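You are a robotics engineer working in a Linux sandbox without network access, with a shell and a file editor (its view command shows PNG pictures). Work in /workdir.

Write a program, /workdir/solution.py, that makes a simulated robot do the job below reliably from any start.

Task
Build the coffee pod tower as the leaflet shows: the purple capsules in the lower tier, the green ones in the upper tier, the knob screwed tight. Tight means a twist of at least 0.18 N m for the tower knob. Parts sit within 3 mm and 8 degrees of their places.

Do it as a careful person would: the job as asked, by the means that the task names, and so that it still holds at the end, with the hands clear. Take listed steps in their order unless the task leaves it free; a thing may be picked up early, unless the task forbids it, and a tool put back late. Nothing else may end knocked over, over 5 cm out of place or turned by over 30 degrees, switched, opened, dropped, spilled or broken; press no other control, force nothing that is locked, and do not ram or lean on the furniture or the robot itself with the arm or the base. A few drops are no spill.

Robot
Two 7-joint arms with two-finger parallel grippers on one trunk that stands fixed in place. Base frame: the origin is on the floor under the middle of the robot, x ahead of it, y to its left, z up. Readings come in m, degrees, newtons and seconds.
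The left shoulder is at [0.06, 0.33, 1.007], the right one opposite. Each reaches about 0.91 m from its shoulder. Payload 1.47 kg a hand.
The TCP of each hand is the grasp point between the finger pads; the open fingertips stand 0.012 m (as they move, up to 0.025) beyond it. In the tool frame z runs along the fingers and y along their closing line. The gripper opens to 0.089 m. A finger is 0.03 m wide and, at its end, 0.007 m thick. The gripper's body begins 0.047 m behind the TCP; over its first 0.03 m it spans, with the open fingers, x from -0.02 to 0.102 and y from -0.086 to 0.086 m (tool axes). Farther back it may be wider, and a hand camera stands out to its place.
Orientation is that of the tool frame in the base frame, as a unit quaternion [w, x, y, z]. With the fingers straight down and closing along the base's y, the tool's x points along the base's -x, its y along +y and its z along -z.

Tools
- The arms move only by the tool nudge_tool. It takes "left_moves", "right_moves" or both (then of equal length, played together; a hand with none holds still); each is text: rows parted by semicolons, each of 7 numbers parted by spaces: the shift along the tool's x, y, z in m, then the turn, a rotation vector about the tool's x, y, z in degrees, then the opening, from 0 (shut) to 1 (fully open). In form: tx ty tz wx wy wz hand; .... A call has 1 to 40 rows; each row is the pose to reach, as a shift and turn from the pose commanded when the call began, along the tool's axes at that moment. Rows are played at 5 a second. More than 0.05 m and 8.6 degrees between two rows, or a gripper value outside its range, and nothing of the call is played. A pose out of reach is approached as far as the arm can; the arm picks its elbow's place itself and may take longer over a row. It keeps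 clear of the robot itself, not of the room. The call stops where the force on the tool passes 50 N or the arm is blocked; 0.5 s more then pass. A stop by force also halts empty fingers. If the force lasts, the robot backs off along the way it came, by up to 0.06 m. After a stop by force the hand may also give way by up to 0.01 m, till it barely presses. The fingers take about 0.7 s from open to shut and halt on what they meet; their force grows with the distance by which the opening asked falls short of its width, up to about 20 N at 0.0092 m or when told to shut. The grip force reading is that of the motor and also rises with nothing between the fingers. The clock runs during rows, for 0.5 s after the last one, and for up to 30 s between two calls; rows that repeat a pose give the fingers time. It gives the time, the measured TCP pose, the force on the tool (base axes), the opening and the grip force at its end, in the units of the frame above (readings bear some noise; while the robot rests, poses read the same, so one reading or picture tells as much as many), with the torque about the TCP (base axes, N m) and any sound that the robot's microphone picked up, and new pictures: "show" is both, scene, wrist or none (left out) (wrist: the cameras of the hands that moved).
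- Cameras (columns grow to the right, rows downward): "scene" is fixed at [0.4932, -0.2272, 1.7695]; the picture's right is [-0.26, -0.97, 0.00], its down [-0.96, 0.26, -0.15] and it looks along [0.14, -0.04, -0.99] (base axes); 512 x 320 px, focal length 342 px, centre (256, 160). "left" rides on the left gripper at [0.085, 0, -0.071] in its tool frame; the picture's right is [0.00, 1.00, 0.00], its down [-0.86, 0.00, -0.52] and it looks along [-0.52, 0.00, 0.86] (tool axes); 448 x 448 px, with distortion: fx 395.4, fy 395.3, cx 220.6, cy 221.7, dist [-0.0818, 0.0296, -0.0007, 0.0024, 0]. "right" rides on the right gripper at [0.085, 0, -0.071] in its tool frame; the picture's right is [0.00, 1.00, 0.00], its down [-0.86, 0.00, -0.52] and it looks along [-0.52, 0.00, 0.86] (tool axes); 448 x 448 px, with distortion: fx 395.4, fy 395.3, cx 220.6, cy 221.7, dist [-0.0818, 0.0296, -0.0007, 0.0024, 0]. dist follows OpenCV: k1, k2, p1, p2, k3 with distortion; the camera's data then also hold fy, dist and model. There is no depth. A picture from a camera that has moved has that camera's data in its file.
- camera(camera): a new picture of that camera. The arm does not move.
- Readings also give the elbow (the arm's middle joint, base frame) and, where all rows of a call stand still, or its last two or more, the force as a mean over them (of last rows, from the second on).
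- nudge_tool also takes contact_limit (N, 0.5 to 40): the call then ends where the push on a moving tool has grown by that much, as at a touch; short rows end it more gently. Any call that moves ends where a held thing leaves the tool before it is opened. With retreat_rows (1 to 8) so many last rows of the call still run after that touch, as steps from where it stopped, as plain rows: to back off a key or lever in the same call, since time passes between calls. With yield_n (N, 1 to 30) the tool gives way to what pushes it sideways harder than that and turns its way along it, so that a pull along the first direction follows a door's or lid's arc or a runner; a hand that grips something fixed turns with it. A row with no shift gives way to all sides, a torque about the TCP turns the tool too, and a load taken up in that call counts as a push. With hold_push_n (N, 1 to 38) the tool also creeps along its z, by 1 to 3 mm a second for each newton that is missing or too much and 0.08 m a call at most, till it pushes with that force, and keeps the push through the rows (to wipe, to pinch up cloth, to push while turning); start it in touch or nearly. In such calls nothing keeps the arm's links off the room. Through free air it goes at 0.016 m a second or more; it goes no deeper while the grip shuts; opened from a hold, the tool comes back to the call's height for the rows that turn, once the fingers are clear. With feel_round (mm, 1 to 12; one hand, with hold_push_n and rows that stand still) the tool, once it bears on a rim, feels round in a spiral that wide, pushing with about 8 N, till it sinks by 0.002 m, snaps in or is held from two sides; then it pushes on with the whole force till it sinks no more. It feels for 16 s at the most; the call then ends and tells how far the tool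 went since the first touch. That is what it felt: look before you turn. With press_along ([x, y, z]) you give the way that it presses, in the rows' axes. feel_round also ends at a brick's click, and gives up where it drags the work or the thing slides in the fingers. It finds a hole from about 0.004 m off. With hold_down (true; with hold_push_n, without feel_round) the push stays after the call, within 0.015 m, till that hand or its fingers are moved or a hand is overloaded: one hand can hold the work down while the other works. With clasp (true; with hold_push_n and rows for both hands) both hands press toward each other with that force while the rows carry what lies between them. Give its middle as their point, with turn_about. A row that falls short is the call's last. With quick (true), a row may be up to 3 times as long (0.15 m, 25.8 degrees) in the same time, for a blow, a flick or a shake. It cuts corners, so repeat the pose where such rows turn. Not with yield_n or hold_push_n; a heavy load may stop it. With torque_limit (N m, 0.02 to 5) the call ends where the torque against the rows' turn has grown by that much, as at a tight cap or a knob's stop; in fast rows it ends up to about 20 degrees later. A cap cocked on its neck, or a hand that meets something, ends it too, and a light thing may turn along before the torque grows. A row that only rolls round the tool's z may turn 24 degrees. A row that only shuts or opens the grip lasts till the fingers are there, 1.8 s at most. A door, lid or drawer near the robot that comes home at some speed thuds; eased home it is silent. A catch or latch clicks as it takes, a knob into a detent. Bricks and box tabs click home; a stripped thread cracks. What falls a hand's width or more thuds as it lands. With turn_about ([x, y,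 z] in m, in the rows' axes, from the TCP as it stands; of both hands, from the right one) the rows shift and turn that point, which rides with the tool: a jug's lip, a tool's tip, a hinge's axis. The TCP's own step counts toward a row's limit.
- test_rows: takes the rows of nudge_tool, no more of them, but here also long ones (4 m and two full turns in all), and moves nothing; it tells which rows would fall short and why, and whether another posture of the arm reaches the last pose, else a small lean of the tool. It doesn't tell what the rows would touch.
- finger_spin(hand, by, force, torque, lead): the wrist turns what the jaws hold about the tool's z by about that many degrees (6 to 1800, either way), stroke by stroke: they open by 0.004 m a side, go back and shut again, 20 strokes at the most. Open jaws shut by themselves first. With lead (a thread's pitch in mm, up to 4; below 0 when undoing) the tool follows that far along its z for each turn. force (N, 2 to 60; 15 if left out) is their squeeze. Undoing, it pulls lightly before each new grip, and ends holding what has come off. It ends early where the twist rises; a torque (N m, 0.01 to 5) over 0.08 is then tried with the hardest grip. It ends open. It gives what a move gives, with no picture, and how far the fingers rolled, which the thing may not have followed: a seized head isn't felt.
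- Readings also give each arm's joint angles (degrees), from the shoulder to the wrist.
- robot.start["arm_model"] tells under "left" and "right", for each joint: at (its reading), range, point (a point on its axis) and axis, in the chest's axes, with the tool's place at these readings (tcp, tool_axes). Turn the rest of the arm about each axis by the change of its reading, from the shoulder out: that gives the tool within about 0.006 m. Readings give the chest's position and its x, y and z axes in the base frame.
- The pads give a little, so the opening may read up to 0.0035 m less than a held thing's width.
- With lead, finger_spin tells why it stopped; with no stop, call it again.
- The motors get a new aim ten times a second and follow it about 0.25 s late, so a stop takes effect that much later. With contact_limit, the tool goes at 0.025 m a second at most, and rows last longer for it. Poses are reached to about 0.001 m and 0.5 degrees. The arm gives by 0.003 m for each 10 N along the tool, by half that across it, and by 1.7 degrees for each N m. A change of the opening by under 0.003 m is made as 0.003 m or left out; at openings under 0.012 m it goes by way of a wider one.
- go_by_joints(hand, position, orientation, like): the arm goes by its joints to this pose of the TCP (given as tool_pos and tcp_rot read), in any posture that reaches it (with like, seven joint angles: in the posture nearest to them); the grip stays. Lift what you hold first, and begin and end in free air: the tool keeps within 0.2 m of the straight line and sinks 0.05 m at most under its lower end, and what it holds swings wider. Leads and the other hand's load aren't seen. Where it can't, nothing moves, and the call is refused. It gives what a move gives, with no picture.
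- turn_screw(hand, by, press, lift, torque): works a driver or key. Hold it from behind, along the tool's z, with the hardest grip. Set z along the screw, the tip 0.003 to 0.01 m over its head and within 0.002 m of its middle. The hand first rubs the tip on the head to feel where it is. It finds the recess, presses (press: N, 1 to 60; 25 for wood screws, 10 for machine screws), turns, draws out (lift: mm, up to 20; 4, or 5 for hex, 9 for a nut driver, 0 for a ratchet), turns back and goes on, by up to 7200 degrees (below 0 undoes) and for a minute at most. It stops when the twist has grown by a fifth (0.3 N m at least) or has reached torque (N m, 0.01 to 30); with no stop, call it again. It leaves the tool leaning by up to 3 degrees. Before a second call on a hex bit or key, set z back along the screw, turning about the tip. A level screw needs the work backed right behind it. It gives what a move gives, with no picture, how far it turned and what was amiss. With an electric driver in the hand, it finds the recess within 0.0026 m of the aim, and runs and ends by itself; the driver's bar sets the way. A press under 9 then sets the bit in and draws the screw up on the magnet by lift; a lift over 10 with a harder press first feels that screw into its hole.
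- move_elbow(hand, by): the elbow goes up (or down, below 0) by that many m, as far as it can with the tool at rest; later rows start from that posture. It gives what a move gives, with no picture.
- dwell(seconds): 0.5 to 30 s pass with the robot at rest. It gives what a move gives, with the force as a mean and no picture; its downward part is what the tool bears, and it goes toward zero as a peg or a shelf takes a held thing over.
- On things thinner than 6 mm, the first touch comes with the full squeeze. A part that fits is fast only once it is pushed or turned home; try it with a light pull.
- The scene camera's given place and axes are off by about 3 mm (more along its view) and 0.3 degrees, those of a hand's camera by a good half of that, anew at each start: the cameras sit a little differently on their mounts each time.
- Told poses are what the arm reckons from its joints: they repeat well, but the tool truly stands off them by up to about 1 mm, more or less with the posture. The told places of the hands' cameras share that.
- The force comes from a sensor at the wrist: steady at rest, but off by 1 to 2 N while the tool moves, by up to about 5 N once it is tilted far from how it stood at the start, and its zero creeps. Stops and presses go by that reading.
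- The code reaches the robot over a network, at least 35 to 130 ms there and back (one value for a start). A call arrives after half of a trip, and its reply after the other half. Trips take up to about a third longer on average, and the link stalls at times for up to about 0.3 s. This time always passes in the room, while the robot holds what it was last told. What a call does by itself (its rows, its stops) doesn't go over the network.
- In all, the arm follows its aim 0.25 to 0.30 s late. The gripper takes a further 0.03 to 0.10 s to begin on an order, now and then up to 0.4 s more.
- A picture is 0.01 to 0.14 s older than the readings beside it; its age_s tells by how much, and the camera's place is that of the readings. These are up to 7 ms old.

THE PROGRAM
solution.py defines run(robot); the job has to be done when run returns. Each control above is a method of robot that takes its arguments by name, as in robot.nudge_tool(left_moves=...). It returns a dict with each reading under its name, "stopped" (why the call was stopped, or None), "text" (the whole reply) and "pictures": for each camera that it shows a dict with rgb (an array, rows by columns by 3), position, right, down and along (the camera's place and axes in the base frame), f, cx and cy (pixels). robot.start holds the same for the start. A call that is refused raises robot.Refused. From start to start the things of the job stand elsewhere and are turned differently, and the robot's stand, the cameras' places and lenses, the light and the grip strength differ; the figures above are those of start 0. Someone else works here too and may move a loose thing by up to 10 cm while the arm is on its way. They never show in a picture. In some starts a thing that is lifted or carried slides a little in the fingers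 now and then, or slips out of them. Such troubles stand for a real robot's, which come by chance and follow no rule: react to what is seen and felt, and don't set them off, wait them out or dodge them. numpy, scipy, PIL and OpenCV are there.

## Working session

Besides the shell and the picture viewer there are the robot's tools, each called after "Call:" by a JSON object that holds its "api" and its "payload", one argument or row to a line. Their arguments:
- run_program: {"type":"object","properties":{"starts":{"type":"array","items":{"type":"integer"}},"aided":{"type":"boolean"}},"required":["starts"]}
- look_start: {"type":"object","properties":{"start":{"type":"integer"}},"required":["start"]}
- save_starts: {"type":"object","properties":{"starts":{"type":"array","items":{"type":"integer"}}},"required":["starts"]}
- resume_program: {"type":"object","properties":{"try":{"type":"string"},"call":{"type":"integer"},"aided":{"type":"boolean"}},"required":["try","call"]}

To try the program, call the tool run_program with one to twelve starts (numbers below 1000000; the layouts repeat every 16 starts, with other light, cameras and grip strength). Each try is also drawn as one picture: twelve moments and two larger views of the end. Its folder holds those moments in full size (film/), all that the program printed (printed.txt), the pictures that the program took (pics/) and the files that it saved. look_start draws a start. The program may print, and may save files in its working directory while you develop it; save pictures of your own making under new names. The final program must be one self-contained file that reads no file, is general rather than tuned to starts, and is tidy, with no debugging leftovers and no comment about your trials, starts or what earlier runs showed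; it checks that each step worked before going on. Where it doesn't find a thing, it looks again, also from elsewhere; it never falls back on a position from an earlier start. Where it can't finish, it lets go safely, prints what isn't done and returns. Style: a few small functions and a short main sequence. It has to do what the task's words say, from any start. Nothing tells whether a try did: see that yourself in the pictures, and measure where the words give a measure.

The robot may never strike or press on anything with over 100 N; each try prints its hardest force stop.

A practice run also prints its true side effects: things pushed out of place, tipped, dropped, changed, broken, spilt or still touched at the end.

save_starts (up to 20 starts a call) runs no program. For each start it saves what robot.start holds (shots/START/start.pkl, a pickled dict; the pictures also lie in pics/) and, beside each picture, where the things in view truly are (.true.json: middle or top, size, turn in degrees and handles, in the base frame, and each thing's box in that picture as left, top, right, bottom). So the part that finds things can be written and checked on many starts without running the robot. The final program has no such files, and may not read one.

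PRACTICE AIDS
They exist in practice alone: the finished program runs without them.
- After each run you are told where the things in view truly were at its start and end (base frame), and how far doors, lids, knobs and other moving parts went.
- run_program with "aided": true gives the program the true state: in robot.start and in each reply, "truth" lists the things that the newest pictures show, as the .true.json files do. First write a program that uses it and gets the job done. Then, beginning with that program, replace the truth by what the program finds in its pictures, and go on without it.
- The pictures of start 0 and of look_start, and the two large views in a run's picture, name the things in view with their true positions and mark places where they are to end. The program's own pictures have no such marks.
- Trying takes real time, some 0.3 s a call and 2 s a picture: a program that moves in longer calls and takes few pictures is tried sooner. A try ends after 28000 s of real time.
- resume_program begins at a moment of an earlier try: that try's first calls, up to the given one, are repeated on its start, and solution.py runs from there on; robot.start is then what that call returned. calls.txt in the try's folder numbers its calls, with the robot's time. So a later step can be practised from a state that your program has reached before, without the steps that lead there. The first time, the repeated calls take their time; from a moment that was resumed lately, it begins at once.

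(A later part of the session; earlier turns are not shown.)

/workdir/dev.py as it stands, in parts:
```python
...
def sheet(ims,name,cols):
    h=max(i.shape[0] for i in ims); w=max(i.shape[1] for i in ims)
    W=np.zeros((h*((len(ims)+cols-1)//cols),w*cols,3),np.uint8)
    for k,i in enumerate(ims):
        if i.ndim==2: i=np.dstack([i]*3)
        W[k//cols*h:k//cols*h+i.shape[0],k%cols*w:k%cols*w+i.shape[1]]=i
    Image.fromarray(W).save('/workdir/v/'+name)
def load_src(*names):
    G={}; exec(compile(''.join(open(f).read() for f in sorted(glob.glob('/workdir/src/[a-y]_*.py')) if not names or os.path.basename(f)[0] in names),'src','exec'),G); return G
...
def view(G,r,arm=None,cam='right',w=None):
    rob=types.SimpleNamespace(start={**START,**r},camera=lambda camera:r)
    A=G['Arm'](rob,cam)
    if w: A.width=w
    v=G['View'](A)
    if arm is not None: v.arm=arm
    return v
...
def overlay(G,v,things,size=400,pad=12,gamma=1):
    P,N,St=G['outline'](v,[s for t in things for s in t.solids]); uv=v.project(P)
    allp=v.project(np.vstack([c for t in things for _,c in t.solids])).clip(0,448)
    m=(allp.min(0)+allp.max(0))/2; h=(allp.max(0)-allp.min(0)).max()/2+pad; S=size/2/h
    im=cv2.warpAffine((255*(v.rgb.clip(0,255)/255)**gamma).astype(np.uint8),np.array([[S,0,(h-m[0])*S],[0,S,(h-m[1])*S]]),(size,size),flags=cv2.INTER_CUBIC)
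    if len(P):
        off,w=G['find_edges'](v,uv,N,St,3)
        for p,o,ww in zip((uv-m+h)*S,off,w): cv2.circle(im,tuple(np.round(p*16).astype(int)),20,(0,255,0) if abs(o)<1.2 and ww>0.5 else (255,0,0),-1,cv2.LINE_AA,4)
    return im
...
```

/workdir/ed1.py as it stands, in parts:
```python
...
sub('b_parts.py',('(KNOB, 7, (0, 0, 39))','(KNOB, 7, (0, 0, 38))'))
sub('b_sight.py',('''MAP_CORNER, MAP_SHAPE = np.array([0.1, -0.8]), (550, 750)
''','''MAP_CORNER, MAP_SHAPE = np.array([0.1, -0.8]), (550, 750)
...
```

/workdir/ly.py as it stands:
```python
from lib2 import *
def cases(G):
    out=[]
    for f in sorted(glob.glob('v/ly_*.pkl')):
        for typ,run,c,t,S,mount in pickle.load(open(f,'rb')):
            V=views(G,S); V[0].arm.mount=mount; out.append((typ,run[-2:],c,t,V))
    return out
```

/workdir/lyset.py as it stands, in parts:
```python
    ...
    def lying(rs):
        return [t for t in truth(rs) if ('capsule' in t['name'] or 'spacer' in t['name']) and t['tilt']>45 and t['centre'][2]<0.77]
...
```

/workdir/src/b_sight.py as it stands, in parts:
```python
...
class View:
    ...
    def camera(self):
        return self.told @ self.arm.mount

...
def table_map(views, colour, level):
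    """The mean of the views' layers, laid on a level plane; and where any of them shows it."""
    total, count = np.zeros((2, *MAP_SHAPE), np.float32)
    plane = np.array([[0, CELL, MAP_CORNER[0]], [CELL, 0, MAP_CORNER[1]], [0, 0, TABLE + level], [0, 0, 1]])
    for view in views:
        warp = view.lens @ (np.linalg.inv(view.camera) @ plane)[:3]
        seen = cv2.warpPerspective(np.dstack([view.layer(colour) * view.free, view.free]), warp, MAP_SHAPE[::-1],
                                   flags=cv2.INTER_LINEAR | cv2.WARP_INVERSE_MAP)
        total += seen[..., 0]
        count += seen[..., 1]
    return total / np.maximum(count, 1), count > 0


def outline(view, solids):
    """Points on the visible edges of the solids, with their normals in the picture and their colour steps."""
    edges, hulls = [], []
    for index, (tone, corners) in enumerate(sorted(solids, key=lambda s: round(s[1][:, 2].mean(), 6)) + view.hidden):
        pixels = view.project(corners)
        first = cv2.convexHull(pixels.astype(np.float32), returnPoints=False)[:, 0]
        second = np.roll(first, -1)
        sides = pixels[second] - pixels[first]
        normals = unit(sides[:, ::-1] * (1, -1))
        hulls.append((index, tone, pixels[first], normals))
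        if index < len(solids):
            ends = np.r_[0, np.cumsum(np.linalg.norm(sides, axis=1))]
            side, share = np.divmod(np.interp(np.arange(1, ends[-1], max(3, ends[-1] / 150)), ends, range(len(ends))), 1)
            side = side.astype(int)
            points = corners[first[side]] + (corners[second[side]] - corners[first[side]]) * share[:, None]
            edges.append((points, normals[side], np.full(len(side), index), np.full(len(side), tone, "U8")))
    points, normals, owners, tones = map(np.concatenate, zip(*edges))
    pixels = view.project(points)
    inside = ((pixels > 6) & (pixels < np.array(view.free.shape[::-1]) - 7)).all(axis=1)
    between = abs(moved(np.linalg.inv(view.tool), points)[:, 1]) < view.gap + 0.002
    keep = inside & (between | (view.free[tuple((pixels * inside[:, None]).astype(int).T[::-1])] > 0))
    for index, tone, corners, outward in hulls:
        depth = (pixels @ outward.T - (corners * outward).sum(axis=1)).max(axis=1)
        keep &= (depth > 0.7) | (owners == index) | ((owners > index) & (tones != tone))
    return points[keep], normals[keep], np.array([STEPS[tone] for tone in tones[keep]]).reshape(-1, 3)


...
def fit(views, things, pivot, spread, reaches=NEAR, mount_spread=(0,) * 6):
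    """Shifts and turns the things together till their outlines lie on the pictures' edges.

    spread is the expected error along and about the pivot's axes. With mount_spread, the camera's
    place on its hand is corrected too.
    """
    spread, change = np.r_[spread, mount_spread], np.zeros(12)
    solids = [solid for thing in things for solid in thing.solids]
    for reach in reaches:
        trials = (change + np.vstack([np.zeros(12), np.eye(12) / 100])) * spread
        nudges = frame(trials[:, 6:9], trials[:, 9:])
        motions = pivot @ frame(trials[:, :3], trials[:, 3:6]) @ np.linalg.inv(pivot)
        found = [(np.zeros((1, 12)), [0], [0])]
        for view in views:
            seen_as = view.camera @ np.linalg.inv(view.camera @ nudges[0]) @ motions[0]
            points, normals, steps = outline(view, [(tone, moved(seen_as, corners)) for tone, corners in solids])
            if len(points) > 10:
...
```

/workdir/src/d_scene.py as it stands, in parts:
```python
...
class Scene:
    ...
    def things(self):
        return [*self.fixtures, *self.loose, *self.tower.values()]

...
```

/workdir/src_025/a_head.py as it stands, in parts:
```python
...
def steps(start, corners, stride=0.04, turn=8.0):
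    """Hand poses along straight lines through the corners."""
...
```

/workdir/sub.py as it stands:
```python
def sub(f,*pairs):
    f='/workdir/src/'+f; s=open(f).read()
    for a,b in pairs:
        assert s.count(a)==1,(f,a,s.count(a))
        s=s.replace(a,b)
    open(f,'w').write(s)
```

View /workdir/v/a.png

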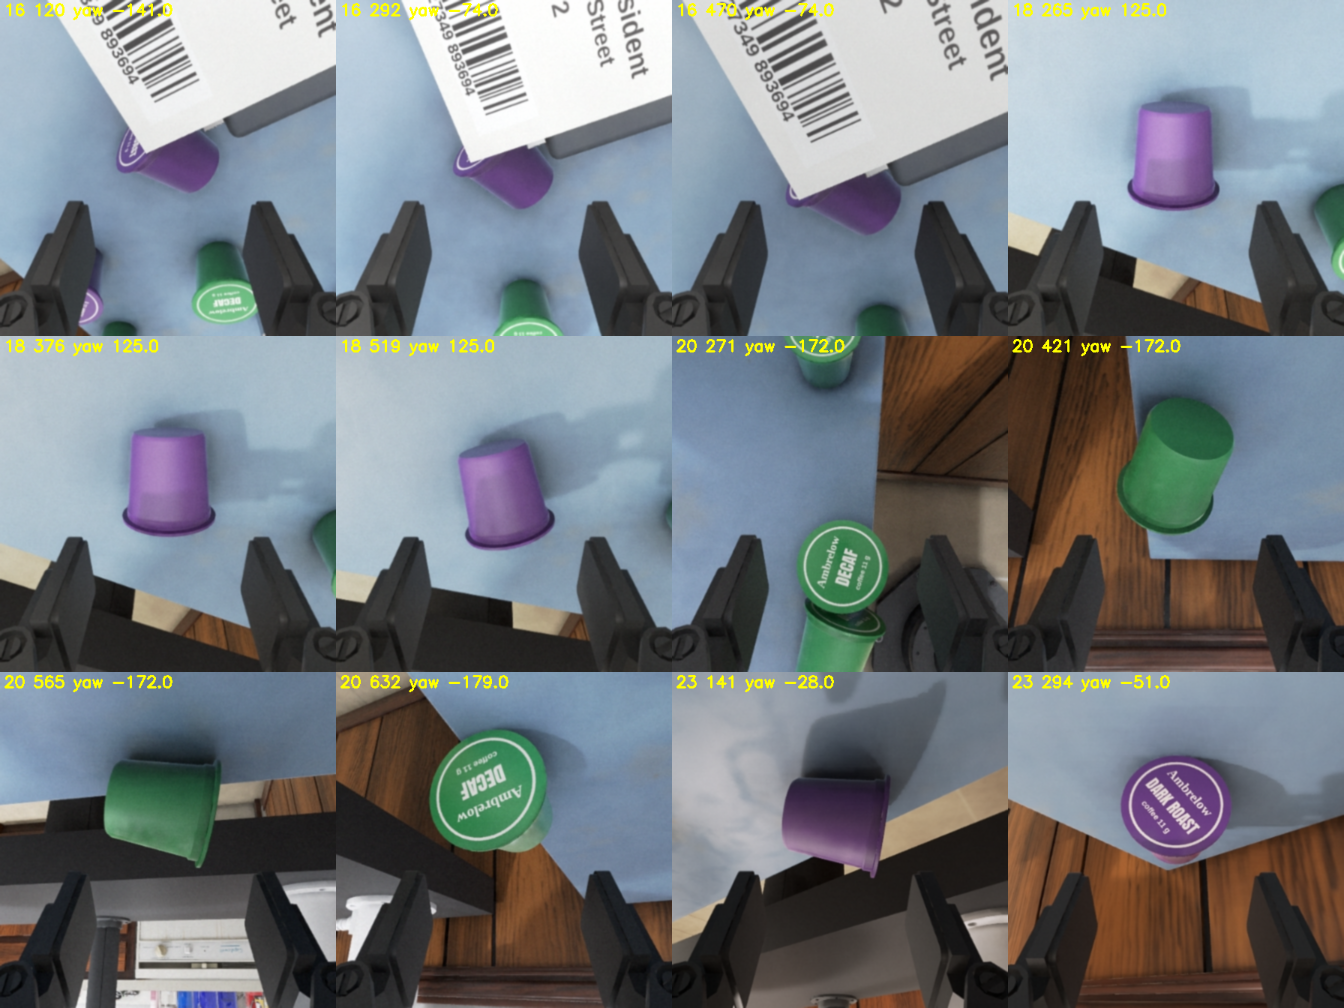

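```bash
cd /workdir && python3 - <<'E'
from sub import sub
sub('b_sight.py',
('''def outline(view, solids):
    """Points on the visible edges of the solids, with their normals in the picture and their colour steps."""
    edges, hulls = [], []
    for index, (tone, corners) in enumerate(sorted(solids, key=lambda s: round(s[1][:, 2].mean(), 6)) + view.hidden):
''','''def back_to_front(view, things):
    """The solids of things with a common axis, in the order in which they hide each other."""
    axis = things[0].pose[:3, 2]
    solids = sorted((solid for thing in things for solid in thing.solids), key=lambda s: round((s[1] @ axis).mean(), 6))
    return solids if (view.camera[:3, 3] - solids[-1][1][0]) @ axis > 0 else solids[::-1]


def outline(view, solids):
    """Points on the visible edges of the solids, with their normals in the picture and their colour steps."""
    edges, hulls = [], []
    for index, (tone, corners) in enumerate(solids + view.hidden):
'''),
('''    solids = [solid for thing in things for solid in thing.solids]
    for reach in reaches:''','''    scenes = [(view, back_to_front(view, things)) for view in views]
    for reach in reaches:'''),
('''        for view in views:
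            seen_as''','''        for view, solids in scenes:
            seen_as'''))
E
sed -i "s/P,N,St=G\['outline'\](v,\[s for t in things for s in t.solids\])/P,N,St=G['outline'](v,G['back_to_front'](v,things))/" dev.py
cat > e6.py <<'E'
import sys
from ly import *
G=load_src(); G['log']=lambda *a:None; C=cases(G)
Thing,frame,UP,changes,search,fit,heading,YAWS,FAR,NEAR=(G[k] for k in 'Thing frame UP changes search fit heading YAWS FAR NEAR'.split())
ims=[]; R={}
for typ,run,c,t,V in C:
    if typ!=sys.argv[1]: continue
    kind=G[t['name'].split()[0].upper()]; place=frame((*t['centre'][:2],0.74)); rest=frame((-0.0222,0,kind.lying[0]),(0,90-kind.lying[1],0))
    b,=search(V,[Thing(kind,place@rest)],place,YAWS[::2],(0.002,0.002,0,0,0,20),reaches=FAR if typ=='low' else NEAR)
    f,=fit(V,[b],b.middle,(0.003,0.003,0.003,3,3,3))
    R[run,c]=b.pose
    print(run,c,'%.2f e%.1f yaw %.0f | free %.2f dz %.1f rise %.1f'%(b.support,G['distance'](b.middle,place)*1000,heading(b.pose[:3,2]),f.support,(f.middle-b.middle)[2,3]*1000,np.degrees(np.arcsin(f.pose[2,2]))))
    ims.append(overlay(G,V[0] if typ=='low' else max(V,key=lambda v:len(G['outline'](v,b.solids)[0])),[b],size=220))
pickle.dump(R,open(f'v/true_{sys.argv[1]}.pkl','wb'))
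sheet(ims[::2][:24],sys.argv[1]+'.png',6)
E
(OMP_NUM_THREADS=1 python3 e6.py low > v/a.txt & OMP_NUM_THREADS=1 python3 e6.py survey > v/b.txt; wait); awk 'NR%2==1' v/a.txt; echo; awk 'NR%3==1' v/b.txt
```

```text
16 120 0.40 e1.0 yaw 113 | free 0.41 dz -0.2 rise 9.7
16 201 0.65 e1.2 yaw 113 | free 0.56 dz 2.8 rise 9.9
16 339 0.41 e1.6 yaw 112 | free 0.42 dz -0.1 rise 8.5
16 470 0.30 e0.9 yaw 113 | free 0.33 dz 0.5 rise 11.3
18 215 0.76 e0.9 yaw -16 | free 0.88 dz 1.1 rise 10.0
18 311 0.75 e1.0 yaw -153 | free 0.79 dz 0.7 rise 9.3
18 376 0.77 e0.9 yaw -153 | free 0.80 dz 0.7 rise 9.3
18 469 0.75 e1.0 yaw -153 | free 0.79 dz 0.7 rise 9.4
18 567 0.72 e1.0 yaw -153 | free 0.78 dz 0.9 rise 9.4
20 271 0.63 e0.9 yaw -102 | free 0.63 dz 1.5 rise 10.0
20 377 0.57 e2.4 yaw -101 | free 0.72 dz 2.1 rise 6.1
20 473 0.59 e2.1 yaw -101 | free 0.71 dz 1.9 rise 6.6
20 565 0.75 e0.8 yaw -105 | free 0.79 dz 1.6 rise 10.0
20 576 0.75 e0.8 yaw -102 | free 0.76 dz -0.6 rise 9.9
20 635 0.62 e2.2 yaw 86 | free 0.88 dz 2.0 rise 9.1
23 141 0.70 e1.7 yaw -128 | free 0.72 dz 1.1 rise 11.8
23 158 0.67 e1.0 yaw -2 | free 0.88 dz 1.3 rise 9.6
23 441 0.63 e3.7 yaw -17 | free 0.75 dz 0.9 rise 11.3
23 559 0.63 e3.0 yaw -18 | free 0.60 dz 0.6 rise 11.5
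23 614 0.57 e2.2 yaw -19 | free 0.68 dz 3.0 rise 9.3
23 673 0.60 e2.7 yaw -19 | free 0.62 dz 2.6 rise 8.4
23 699 0.59 e0.5 yaw -9 | free 0.90 dz 2.2 rise 9.6

16 92 0.67 e1.4 yaw 112 | free 0.67 dz -0.7 rise 9.3
16 263 0.60 e1.3 yaw 112 | free 0.61 dz 0.1 rise 9.6
16 394 0.59 e0.9 yaw 111 | free 0.60 dz 0.2 rise 9.7
17 120 0.44 e3.3 yaw -58 | free 0.42 dz -0.4 rise 9.8
17 243 0.43 e2.9 yaw -149 | free 0.43 dz 0.4 rise 9.5
17 361 0.41 e3.4 yaw -58 | free 0.44 dz -0.9 rise 11.4
18 175 0.71 e1.5 yaw -16 | free 0.74 dz 1.3 rise 11.0
18 324 0.69 e1.5 yaw -152 | free 0.70 dz -0.9 rise 10.8
18 482 0.71 e1.5 yaw -152 | free 0.69 dz -1.1 rise 10.1
20 231 0.77 e1.2 yaw -103 | free 0.73 dz 1.2 rise 11.0
20 435 0.75 e1.1 yaw -103 | free 0.68 dz 1.6 rise 9.5
20 595 0.78 e0.7 yaw 89 | free 0.79 dz 1.2 rise 8.6
23 379 0.70 e1.4 yaw -17 | free 0.75 dz -2.0 rise 11.1
23 581 0.71 e1.3 yaw -18 | free 0.74 dz -1.3 rise 11.4
```

View /workdir/v/low.png

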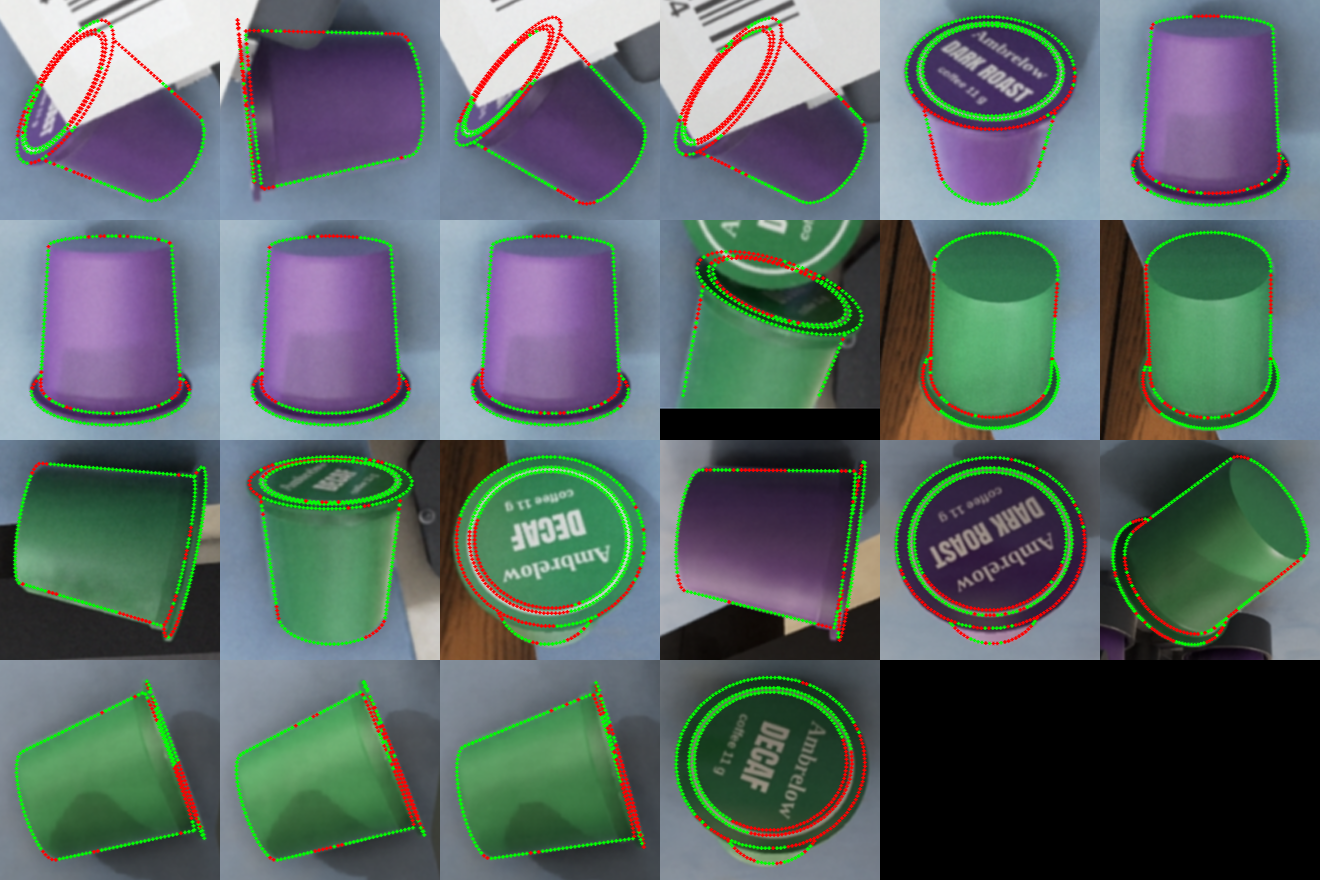

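```bash
cd /workdir && ls && cat build.sh && wc -l src/*.py && cat src/a_head.py src/b_hand.py src/b_parts.py
```

```text
build.sh
by.py
dev.py
e1.py
e2.py
e3.py
e4.py
e5.py
e6.py
e7.py
e8.py
e9.py
ed1.py
fake.py
fault.py
fl.py
kin.py
lg.py
lib0.py
lib1.py
lib2.py
ly.py
lyset.py
mkexp.py
mont.py
mv.py
offline.py
pics
runs
short.sh
shots
solution.py
src
src_025
src_old
start0
sub.py
t.py
t2.py
tr.py
truth.py
tw.py
tw2.py
v
viz.py
x1.py
#!/bin/bash
cd /workdir
case "$1" in
  final) cat src/[a-y]_*.py | grep -v '^ *log(' > solution.py;;
  fault) cat src/[a-y]_*.py fault.py src/z_dev.py > solution.py;;
  *) cat src/[a-y]_*.py src/z_dev.py > solution.py;;
esac
python3 -c "import ast;ast.parse(open('solution.py').read())"
   96 src/a_head.py
   26 src/b_hand.py
  104 src/b_parts.py
  181 src/b_sight.py
  106 src/c_arm.py
  115 src/d_scene.py
  123 src/e_plan.py
  396 src/f_job.py
   31 src/z_dev.py
 1178 total
"""Builds the coffee pod tower. Lengths are in metres, angles in degrees.

A hand pose is (x, y, z, yaw, lean): yaw is the side to which its camera stands out, and lean
swings the fingers from straight down toward that side. A part's pose is a 4 x 4 matrix whose
origin is the middle of the face that the part stands on.
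"""
from copy import copy
from dataclasses import dataclass
from itertools import product

import cv2
import numpy as np
from scipy import ndimage
from scipy.spatial.transform import Rotation

TABLE = 0.74
TRAVEL = 0.94
FULL_OPENING = 0.089
SWING = 38
UP = np.array([0.0, 0.0, 1.0])
RISE = np.array([0.0, 0.0, 1.0, 0.0, 0.0])


class Failed(Exception):
    """A step did not work."""


# ---------------------------------------------------------------- geometry

def rotation(vector):
    vector = np.radians(vector)
    return Rotation.from_rotvec(vector.reshape(-1, 3)).as_matrix().reshape(*vector.shape, 3)


def rotation_vector(matrix):
    vector = Rotation.from_matrix(matrix.reshape(-1, 3, 3)).as_rotvec(degrees=True)
    return vector.reshape(matrix.shape[:-1])


def frame(position=(0, 0, 0), turn=(0, 0, 0)):
    position, turn = np.broadcast_arrays(position, turn)
    pose = np.zeros((*position.shape[:-1], 4, 4))
    pose[..., :3, :3], pose[..., :3, 3], pose[..., 3, 3] = rotation(turn), position, 1
    return pose


def moved(pose, points):
    return points @ np.swapaxes(pose[..., :3, :3], -1, -2) + pose[..., None, :3, 3]


def tool_frame(hand):
    hand = np.asarray(hand, float)
    return (frame(hand[..., :3], hand[..., 3:4] * UP) @ frame(turn=(180, 0, 0))
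            @ frame(turn=hand[..., 4:5] * (0, 1, 0)))


def hand_pose(tool, near_yaw):
    yaw = near_yaw + wrap(heading(tool[..., :3, 1]) + 90 - near_yaw)
    lean = np.where(abs(tool[..., 2, 1]) < 0.15, np.degrees(np.arctan2(tool[..., 2, 0], -tool[..., 2, 2])), 180)
    return np.concatenate([tool[..., :3, 3], np.stack([yaw, lean], -1)], -1)


def changes(x=0, y=0, z=0, pitch=0, yaw=0):
    """Frames for all combinations of these shifts and turns."""
    grid = np.array(list(product(*map(np.atleast_1d, (x, y, z, 0, pitch, yaw)))), float)
    return frame(grid[:, :3], grid[:, 3:])


def unit(vector):
    return vector / (np.linalg.norm(vector, axis=-1, keepdims=True) + 1e-12)


def heading(vector):
    return np.degrees(np.arctan2(vector[..., 1], vector[..., 0]))


def wrap(angle, period=360):
    return (angle + period / 2) % period - period / 2


def distance(a, b):
    return np.linalg.norm(a[..., :2, 3] - b[..., :2, 3], axis=-1)


def steps(start, corners, stride=0.04, turn=8.0):
    """Hand poses along straight lines through the corners."""
    path = []
    for end in corners:
        change = end - start
        count = max(np.linalg.norm(change[..., :3], axis=-1).max() / stride,
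                    np.linalg.norm(change[..., 3:], axis=-1).max() / turn)
        if count > 1e-6:
            path += [start + change * k / np.ceil(count) for k in range(1, int(np.ceil(count)) + 1)]
        start = end
    return path


def fingertip(width):
    """How far the fingertips stand beyond the TCP."""
    return np.interp(width, (0.03, 0.05, 0.062, 0.089), (0.025, 0.023, 0.0207, 0.013))


def hand_boxes(width):
    """The hand at an opening, as boxes in the tool's frame; the first six are its fingers."""
    gap, tip, knuckle = width * 500, fingertip(width) * 1000, 54 + width * 370
    fingers = [((-15, 15), (gap, gap + 7), (tip - 12, tip)), ((-15, 15), (gap, gap + 11), (tip - 30, tip - 12)),
               ((-15, 15), (gap, gap + 24), (tip - 60, tip - 30))]
    boxes = [(x, np.multiply(y, side), z) for x, y, z in fingers for side in (-1, 1)]
    boxes += [((-16, 16), (-knuckle, knuckle), (-80, -45)), ((-22, 22), (-52, 52), (-80, -45)),
              ((-38, 38), (-52, 52), (-180, -80)), ((-58, -34), (-18, 18), (-120, -80)),
              ((70, 112), (-17, 17), (-102, -61)), ((37, 75), (-10, 10), (-125, -90))]
    return [box("", *sides)[1] for sides in boxes]


def hand_points(width):
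    """Points all over the hand's surface."""
    points = []
    for corners in hand_boxes(width):
        low, high = corners.min(axis=0), corners.max(axis=0)
        grid = np.stack(np.meshgrid(*map(np.linspace, low, high, ((high - low) / 0.009).astype(int) + 2)), -1)
        points.append(grid[((grid == low) | (grid == high)).any(axis=-1)])
    return np.vstack(points)

# ---------------------------------------------------------------- the things, as convex solids

# The colour step from outside a solid to inside it; a step of zero stands for any change.
STEPS = {"dark": (-0.6, -0.6, -0.6), "light": (0.6, 0.6, 0.6), "rim": (-0.6, -0.6, -0.6),
         "body": (0, 0, 0), "face": (0, 0, 0), "hole": (0, 0, 0), "metal": (0, 0, 0)}


def lathe(tone, *rings, at=(0, 0), sides=32):
    """A solid from (half width, height) rings, in millimetres."""
    angles = (np.arange(sides) + 0.5) * 2 * np.pi / sides
    circle = np.c_[np.cos(angles), np.sin(angles)] * (np.sqrt(2) if sides == 4 else 1.003)
    return tone, np.vstack([np.c_[circle * radius + at, np.full(sides, z)] for radius, z in rings]) / 1000


def box(tone, x, y, z, turn=0):
    corners = np.stack(np.meshgrid(x, y, z), -1).reshape(-1, 3) / 1000
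    return tone, corners @ rotation(turn * UP).T


CUPS = 52.7 * np.array([(1, 1), (-1, 1), (-1, -1), (1, -1)]) / np.sqrt(2)
CAPSULE = [lathe("body", (17.5, 0), (22, 43)), lathe("face", (25, 45)),
           lathe("light", (21.6, 45)), lathe("dark", (20.2, 45))]


@dataclass(eq=False)
class Kind:
    name: str
    solids: list
    colour: str           # the layer of a picture in which it stands out ...
    pattern: list         # ... as these flat solids, each with its value
    level: float          # ... at this height over the table
    turns: tuple = (0,)   # turns of the pattern to try
    guesses: tuple = (0,)  # further turns from which to fit the outline
    width: float = 0.0    # between the fingers
    hold: float = 0.0     # where on its axis they hold it
    lying: tuple = ()     # on its side: the height of its origin and the rise of its axis

    @property
    def height(self):
        return max(corners[:, 2].max() for _, corners in self.solids)

    @property
    def radius(self):
        return max(np.hypot(*corners.T[:2]).max() for _, corners in self.solids)

    @property
    def on_side(self):
        return frame((-0.7 * self.height, 0, self.lying[0]), (0, 90 - self.lying[1], 0))


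BASE = Kind("base", [lathe("body", (58, 0), (58, 13.5)), lathe("face", (58, 13.5)),
                     *[lathe("metal", (5, low), (5, high), sides=4) for low, high in ((13.5, 44), (44, 76), (76, 104))],
                     lathe("light", (5, 104), (3.3, 106.3), sides=4),
                     lathe("metal", (4.1, 106.3), (4.1, 115.3), (3.2, 117.5)), lathe("light", (3.2, 117.5))],
            "red", [lathe(0, (68, 0)), lathe(1, (58, 0))], 0.014)
TIER = Kind("tier", [*[box("dark", (-40, 40), (-6, 6), (0, 6), turn) for turn in (45, 135)],
                     *[lathe("dark", (23.6, 0), (24.2, 16), at=cup) for cup in CUPS],
                     *[lathe("rim", (21, 16), at=cup) for cup in CUPS],
                     lathe("dark", (11, 0), (11, 30)), lathe("face", (10.8, 30)), lathe("hole", (5.4, 30), sides=4)],
            "grey", [lathe(0, (80, 0)), lathe(-1, (14, 0)), *[lathe(-1, (23, 0), at=cup) for cup in CUPS]], 0.012,
            tuple(range(0, 90, 10)), (0,), 0.022, 0.027)
SPACER = Kind("spacer", [lathe("metal", (11, 0), (11, 32)), lathe("face", (11, 32)), lathe("hole", (5.5, 32), sides=4)],
              "blue", [lathe(0, (24, 0)), lathe(-1, (12, 0))], 0.022, (0,), (0, 30, 60), 0.022, 0.032, (0.011, 0))
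KNOB = Kind("knob", [lathe("metal", (8.3, 0), (8.3, 22.6)), lathe("body", (9.3, 22.6), (14.3, 27), (14.3, 39), (12, 43)),
                     lathe("face", (12, 43))],
            "brown", [lathe(0, (26, 0)), lathe(1, (13, 0))], 0.022, (0,), (0,), 0.030, 0.035, (0.015, 0))
PURPLE, GREEN = (Kind(f"{colour} capsule", CAPSULE, colour, [lathe(0, (35, 0)), lathe(1, (25, 0))], 0.040,
                      (0,), (0,), 0.050, 0.041, (0.0173, 9.5)) for colour in ("purple", "green"))
LEAFLET = Kind("leaflet", [("light", np.array([(z * 0.7 + back, y, z) for y in (-0.21, 0.21) for back in (0, 0.003)
                                               for z in (low, low + 0.0265)])) for low in np.arange(10) * 0.0265],
               "red", [box(0, (-12, 12), (-250, 250), 0), box(1, (0, 12), (-210, 210), 0)], 0.004, tuple(range(-30, 31, 2)))
FEEDER = Kind("label feeder", [box("dark", (-23, 95), (-60, 60), (0, 75)), box("light", (-47, 47), (-47, 47), (75,))],
              "red", [box(0, (-54, 102), (-66, 66), 0), box(-1, (-23, 95), (-60, 60), 0), box(1, (-47, 47), (-47, 47), 0)],
              0.075, tuple(range(0, 360, 10)), (0, 90, 180, 270))

# By its number in the order of building: each part, the part that it rests on (the base is 0), and where on that (mm).
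PLAN = dict(enumerate([(TIER, 0, (0, 0, 14)), *[(PURPLE, 1, (*cup, 3)) for cup in CUPS], (SPACER, 1, (0, 0, 30)),
                       (TIER, 6, (0, 0, 32)), *[(GREEN, 7, (*cup, 3)) for cup in CUPS], (KNOB, 7, (0, 0, 38))], 1))
UPPER_TIER, LAST = 7, 12


@dataclass(eq=False)
class Thing:
    kind: Kind
    pose: np.ndarray
    support: float = 0.0  # the share of its outline that the pictures bear out

    @property
    def solids(self):
        return [(tone, moved(self.pose, corners)) for tone, corners in self.kind.solids]

    @property
    def middle(self):
        return frame(self.pose[:3, 3] + self.pose[:3, 2] * self.kind.height / 2)

    @property
    def stands(self):
        return self.pose[2, 2] > 0.7

    @property
    def lies(self):
        return abs(self.pose[2, 2]) < 0.7
```

```bash
cd /workdir && cat src/b_sight.py src/d_scene.py
```

```text
# ---------------------------------------------------------------- seeing

CELL = 0.002
MAP_CORNER, MAP_SHAPE = np.array([0.1, -0.8]), (550, 750)
NEAR, FAR = (10, 7, 5, 3, 3), (24, 24, 16, 16, 10, 7, 5, 3, 3)  # how many pixels off a fit looks for edges, round by round


def cells(points):
    """Places on the table map, as (column, row)."""
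    return ((points[..., :2] - MAP_CORNER) / CELL)[..., ::-1]


def paint(canvas, pixels, value):
    hull = cv2.convexHull(np.round(pixels * 16).astype(np.int32))
    return cv2.fillConvexPoly(canvas, hull, float(value), shift=4)


class View:
    """A new picture from a hand's camera, freed of distortion."""

    def __init__(self, arm):
        picture = arm.robot.camera(camera=arm.side)["pictures"][arm.side]
        self.arm, self.tool, self.gap = arm, arm.tool, arm.width / 2
        self.told = np.eye(4)
        self.told[:3] = np.array([picture[key] for key in ("right", "down", "along", "position")]).T
        self.lens = np.array([[picture["f"], 0, picture["cx"]], [0, picture["fy"], picture["cy"]], [0, 0, 1]])
        rgb = cv2.undistort(picture["rgb"].astype(np.float32), self.lens, np.array(picture["dist"]))
        self.rgb = cv2.GaussianBlur(rgb, (0, 0), 0.8)
        self.free = np.ones(rgb.shape[:2], np.uint8)
        for corners in hand_boxes(arm.width)[:6]:
            paint(self.free, self.project(moved(self.tool, corners)), 0)
        self.free = cv2.erode(self.free, np.ones((7, 7)), borderValue=0)
        self.hidden = []

    @property
    def camera(self):
        return self.told @ self.arm.mount

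    def project(self, points, motion=np.eye(4), slip=np.eye(4)):
        pixels = moved(np.linalg.inv(self.camera @ slip) @ motion, points) @ self.lens.T
        return pixels[..., :2] / np.maximum(pixels[..., 2:], 0.01)

    def layer(self, colour):
        red, green, blue = np.log(self.rgb + 25).transpose(2, 0, 1)
        if colour in ("red", "grey"):
            light = red if colour == "red" else green
            return light - np.median(light[self.free > 0])
        tints = {"purple": np.minimum(red, blue) - green, "green": green - np.maximum(red, blue),
                 "brown": np.minimum(red - green, (red - blue) / 2), "blue": (blue - red) / 2}
        return np.clip(tints[colour], 0, 0.25) * 3


def table_map(views, colour, level):
    """The mean of the views' layers, laid on a level plane; and where any of them shows it."""
    total, count = np.zeros((2, *MAP_SHAPE), np.float32)
    plane = np.array([[0, CELL, MAP_CORNER[0]], [CELL, 0, MAP_CORNER[1]], [0, 0, TABLE + level], [0, 0, 1]])
    for view in views:
        warp = view.lens @ (np.linalg.inv(view.camera) @ plane)[:3]
        seen = cv2.warpPerspective(np.dstack([view.layer(colour) * view.free, view.free]), warp, MAP_SHAPE[::-1],
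                                   flags=cv2.INTER_LINEAR | cv2.WARP_INVERSE_MAP)
        total += seen[..., 0]
        count += seen[..., 1]
    return total / np.maximum(count, 1), count > 0


def back_to_front(view, things):
    """The solids of things with a common axis, in the order in which they hide each other."""
    axis = things[0].pose[:3, 2]
    solids = sorted((solid for thing in things for solid in thing.solids), key=lambda s: round((s[1] @ axis).mean(), 6))
    return solids if (view.camera[:3, 3] - solids[-1][1][0]) @ axis > 0 else solids[::-1]


def outline(view, solids):
    """Points on the visible edges of the solids, with their normals in the picture and their colour steps."""
    edges, hulls = [], []
    for index, (tone, corners) in enumerate(solids + view.hidden):
        pixels = view.project(corners)
        first = cv2.convexHull(pixels.astype(np.float32), returnPoints=False)[:, 0]
        second = np.roll(first, -1)
        sides = pixels[second] - pixels[first]
        normals = unit(sides[:, ::-1] * (1, -1))
        hulls.append((index, tone, pixels[first], normals))
        if index < len(solids):
            ends = np.r_[0, np.cumsum(np.linalg.norm(sides, axis=1))]
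            side, share = np.divmod(np.interp(np.arange(1, ends[-1], max(3, ends[-1] / 150)), ends, range(len(ends))), 1)
            side = side.astype(int)
            points = corners[first[side]] + (corners[second[side]] - corners[first[side]]) * share[:, None]
            edges.append((points, normals[side], np.full(len(side), index), np.full(len(side), tone, "U8")))
    points, normals, owners, tones = map(np.concatenate, zip(*edges))
    pixels = view.project(points)
    inside = ((pixels > 6) & (pixels < np.array(view.free.shape[::-1]) - 7)).all(axis=1)
    between = abs(moved(np.linalg.inv(view.tool), points)[:, 1]) < view.gap + 0.002
    keep = inside & (between | (view.free[tuple((pixels * inside[:, None]).astype(int).T[::-1])] > 0))
    for index, tone, corners, outward in hulls:
        depth = (pixels @ outward.T - (corners * outward).sum(axis=1)).max(axis=1)
        keep &= (depth > 0.7) | (owners == index) | ((owners > index) & (tones != tone))
    return points[keep], normals[keep], np.array([STEPS[tone] for tone in tones[keep]]).reshape(-1, 3)


def find_edges(view, pixels, normals, steps, reach):
    """How far along each normal the picture has such an edge, and how strong that is."""
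    offsets = np.arange(-reach - 1, reach + 1.1, 0.5)
    places = (pixels[:, None] + normals[:, None] * offsets[:, None]).astype(np.float32)
    profile = cv2.remap(view.rgb, places, None, cv2.INTER_LINEAR, borderMode=cv2.BORDER_REPLICATE)
    change, offsets = (profile[:, :-4] - profile[:, 4:]) / 2, offsets[2:-2]
    strength = np.where(steps.any(axis=1)[:, None], (change * steps[:, None]).sum(-1), np.linalg.norm(change, axis=-1))
    peaks = (strength >= np.roll(strength, 1, 1)) & (strength >= np.roll(strength, -1, 1)) & (abs(offsets) < reach)
    best = (peaks * np.sqrt(np.maximum(strength, 0)) * (1 - 0.6 * (offsets / reach) ** 2)).argmax(axis=1)
    before, peak, after = (strength[np.arange(len(best)), (best + k) % len(offsets)] for k in (-1, 0, 1))
    shift = 0.25 * (after - before) / np.maximum(2 * peak - before - after, 1e-3)
    return offsets[best] + np.clip(shift, -0.25, 0.25), np.clip(peak / 3 - 0.5, 0, 1) * (best > 0)


def fit(views, things, pivot, spread, reaches=NEAR, mount_spread=(0,) * 6):
    """Shifts and turns the things together till their outlines lie on the pictures' edges.

    spread is the expected error along and about the pivot's axes. With mount_spread, the camera's
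    place on its hand is corrected too.
    """
    spread, change = np.r_[spread, mount_spread], np.zeros(12)
    scenes = [(view, back_to_front(view, things)) for view in views]
    for reach in reaches:
        trials = (change + np.vstack([np.zeros(12), np.eye(12) / 100])) * spread
        nudges = frame(trials[:, 6:9], trials[:, 9:])
        motions = pivot @ frame(trials[:, :3], trials[:, 3:6]) @ np.linalg.inv(pivot)
        found = [(np.zeros((1, 12)), [0], [0])]
        for view, solids in scenes:
            seen_as = view.camera @ np.linalg.inv(view.camera @ nudges[0]) @ motions[0]
            points, normals, steps = outline(view, [(tone, moved(seen_as, corners)) for tone, corners in solids])
            if len(points) > 10:
                pixels = view.project(moved(np.linalg.inv(seen_as), points), motions, nudges)
                found.append((((pixels[1:] - pixels[0]) * normals).sum(-1).T * 100,
                              *find_edges(view, pixels[0], normals, steps, reach)))
        slopes, misses, weights = map(np.concatenate, zip(*found))
        step = np.zeros(12)
        for _ in range(4):
            left = misses - slopes @ step
            weighted = slopes.T * weights / (1 + (3 * left / reach) ** 2) ** 2 * min(1, 100 / len(weights))
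            step = np.linalg.solve(weighted @ slopes + np.eye(12), weighted @ misses - change)
        change += step
    change *= spread
    views[0].arm.mount = views[0].arm.mount @ frame(change[6:9], change[9:])
    motion = pivot @ frame(change[:3], change[3:6]) @ np.linalg.inv(pivot)
    support = (weights * np.exp(-(left / 1.5) ** 2)).sum() / max(len(weights), 40)
    return [Thing(thing.kind, motion @ thing.pose, support) for thing in things]


def search(views, things, pivot, starts, spread=(0.01, 0.01, 0, 0, 0, 20), enough=1.0, **options):
    """The best fit of the things, begun from each of these changes about the pivot till one is good enough."""
    fits = []
    for start in pivot @ starts:
        guess = [Thing(thing.kind, start @ np.linalg.inv(pivot) @ thing.pose) for thing in things]
        fits.append(fit(views, guess, start, spread, **options))
        if fits[-1][0].support > enough:
            break
    return max(fits, key=lambda fitted: fitted[0].support)


def candidates(views, kind, allowed=True):
    """The places, with a turn, where the table map looks most like the kind's pattern."""
    layer, seen = table_map(views, kind.colour, kind.level)
    layer += 0.04 * (-1.0) ** np.add.outer(*map(np.arange, MAP_SHAPE)).astype(np.float32)
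    scores = []
    for turn in kind.turns:
        shapes = [(value, (corners @ rotation(turn * UP).T)[:, 1::-1] / CELL) for value, corners in kind.pattern]
        half = int(abs(shapes[0][1]).max()) + 1
        pattern, mask = np.zeros((2, 2 * half + 1, 2 * half + 1), np.float32)
        for value, pixels in shapes:
            paint(pattern, pixels + half, value)
            paint(mask, pixels + half, 1)
        mask /= mask.sum()
        pattern = (pattern - (pattern * mask).sum()) * mask
        variance = cv2.filter2D(layer ** 2, -1, mask) - cv2.filter2D(layer, -1, mask) ** 2
        scores.append(cv2.filter2D(layer, -1, pattern) / np.sqrt(variance * (pattern ** 2 / (mask + 1e-9)).sum()) * seen)
    score = np.max(scores, axis=0) * allowed
    peaks = np.argwhere((score == ndimage.maximum_filter(score, 21)) & (score > 0.3))
    peaks = sorted(map(tuple, peaks), key=lambda peak: -score[peak])
    return [(score[peak], frame((*(MAP_CORNER + np.array(peak) * CELL), TABLE),
                                UP * kind.turns[np.argmax([each[peak] for each in scores])])) for peak in peaks]



# ---------------------------------------------------------------- what stands where

YAWS = changes(yaw=range(0, 360, 10))


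def heights(things):
    """The table map of how high the things reach."""
    field = np.full(MAP_SHAPE, TABLE, np.float32)
    for _, corners in sorted((solid for thing in things for solid in thing.solids), key=lambda s: s[1][:, 2].max()):
        paint(field, cells(corners), corners[:, 2].max())
    return field


def grown(field, margin):
    return cv2.dilate(field, cv2.getStructuringElement(cv2.MORPH_ELLIPSE, (2 * round(margin / CELL) + 1,) * 2))


def look_up(field, points):
    column, row = np.moveaxis(np.round(cells(points)).astype(int), -1, 0)
    return field[row.clip(0, MAP_SHAPE[0] - 1), column.clip(0, MAP_SHAPE[1] - 1)]


def settle(views, kind, place, reaches=NEAR):
    """The thing that the views show near a place: standing if it may be, else on its side or its head."""
    thing, = search(views, [Thing(kind, place)], place, changes(yaw=kind.guesses), reaches=reaches)
    if kind.lying and (kind is KNOB or thing.support < 0.55):
        for rest, starts in (kind.on_side, YAWS[::3]), (frame(UP * kind.height, (0, 180, 0)), YAWS[:1]):
            fallen, = search(views, [Thing(kind, place @ rest)], place, starts, reaches=reaches)
            if fallen.support > thing.support + 0.1:
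                thing = fallen
    return thing


def find(views, kind, count, known):
    """The things of a kind that the views bear out best, away from those that are known."""
    allowed = grown(heights(known), 0.008) < TABLE + 0.001
    found = [(likeness, settle(views, kind, place)) for likeness, place in candidates(views, kind, allowed)[:count + 3]]
    found.sort(key=lambda each: -each[0] - each[1].support)
    return [thing for likeness, thing in found[:count] if likeness > 0.45 and thing.support > 0.3]


def find_wall(views):
    """The y at which the table's top ends on the right."""
    layer = table_map(views, "blue", 0)[0] - table_map(views, "brown", 0)[0]
    near, far = np.round((np.array([0.45, 0.8]) - MAP_CORNER[0]) / CELL).astype(int)
    profile = np.median(layer[near:far, :MAP_SHAPE[1] // 3], axis=0)
    return MAP_CORNER[1] + CELL * ndimage.gaussian_filter1d(profile, 3, order=1).argmax() + 0.01


class Scene:
    """What the robot knows of the table."""

    def __init__(self):
        self.wall = -0.45
        self.fixtures, self.loose = [], []
        self.tower = {}  # the base and the parts that are in their places, by their numbers
        self.area = np.zeros(MAP_SHAPE, np.uint8)

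    @property
    def things(self):
        return [*self.fixtures, *self.loose, *self.tower.values()]

    @property
    def missing(self):
        return [number for number in PLAN if number not in self.tower]

    def heights(self, without=None):
        field = heights([thing for thing in self.things if thing is not without])
        field[:, :round((self.wall - MAP_CORNER[1]) / CELL)] = 2.0
        return field

    def take_stock(self, views):
        """Finds the leaflet, the label feeder and the parts that are not accounted for."""
        self.fixtures = []
        for view in views:
            view.hidden = [solid for thing in self.things for solid in thing.solids]
        for kind in (LEAFLET, FEEDER):
            self.fixtures += find(views, kind, 1, self.things)
        for kind in (TIER, PURPLE, GREEN, KNOB, SPACER):
            wanted = sum(step[0] is kind for step in PLAN.values()) - sum(thing.kind is kind for thing in self.things)
            if wanted > 0:
                self.loose += find(views, kind, wanted, self.things)
        if not self.area.any():
            paint(self.area, cells(np.array([thing.pose[:3, 3] for thing in (self.tower[0], *self.loose)])), 1)

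    def seats(self, number):
        """The poses that a part may take on the tower."""
        kind, carrier, place = PLAN[number]
        seat = self.tower[carrier].pose @ frame(np.array(place) / 1000)
        if kind in (TIER, SPACER):
            seat[:3, :3] = self.tower[0].pose[:3, :3]
            return seat @ YAWS[::9]
        return seat @ YAWS

    def finished(self):
        """The scene as it will be when the tower is complete."""
        future = copy(self)
        for number in self.missing:
            future.tower = {**future.tower, number: Thing(PLAN[number][0], future.seats(number)[0])}
        return future

    def free_spots(self, part, arms):
        """A few roomy places between the parts, easy for these arms to reach."""
        room = ndimage.distance_transform_edt(self.heights(part) < TABLE + 0.001) * CELL
        places = MAP_CORNER + np.stack(np.indices(MAP_SHAPE), -1) * CELL
        merit = np.minimum(room, ndimage.distance_transform_edt(self.area) * CELL + 0.05) * self.area
        for arm in arms:
            merit *= abs(np.linalg.norm(places - arm.shoulder[:2], axis=-1) - 0.52) < 0.14
        spots = []
        while len(spots) < 4 and merit.max() > part.kind.radius + 0.008:
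            spots.append(places[np.unravel_index(merit.argmax(), MAP_SHAPE)])
            merit *= np.linalg.norm(places - spots[-1], axis=-1) > 0.04
        return np.c_[np.reshape(spots, (-1, 2)), np.full(len(spots), TABLE)]
```

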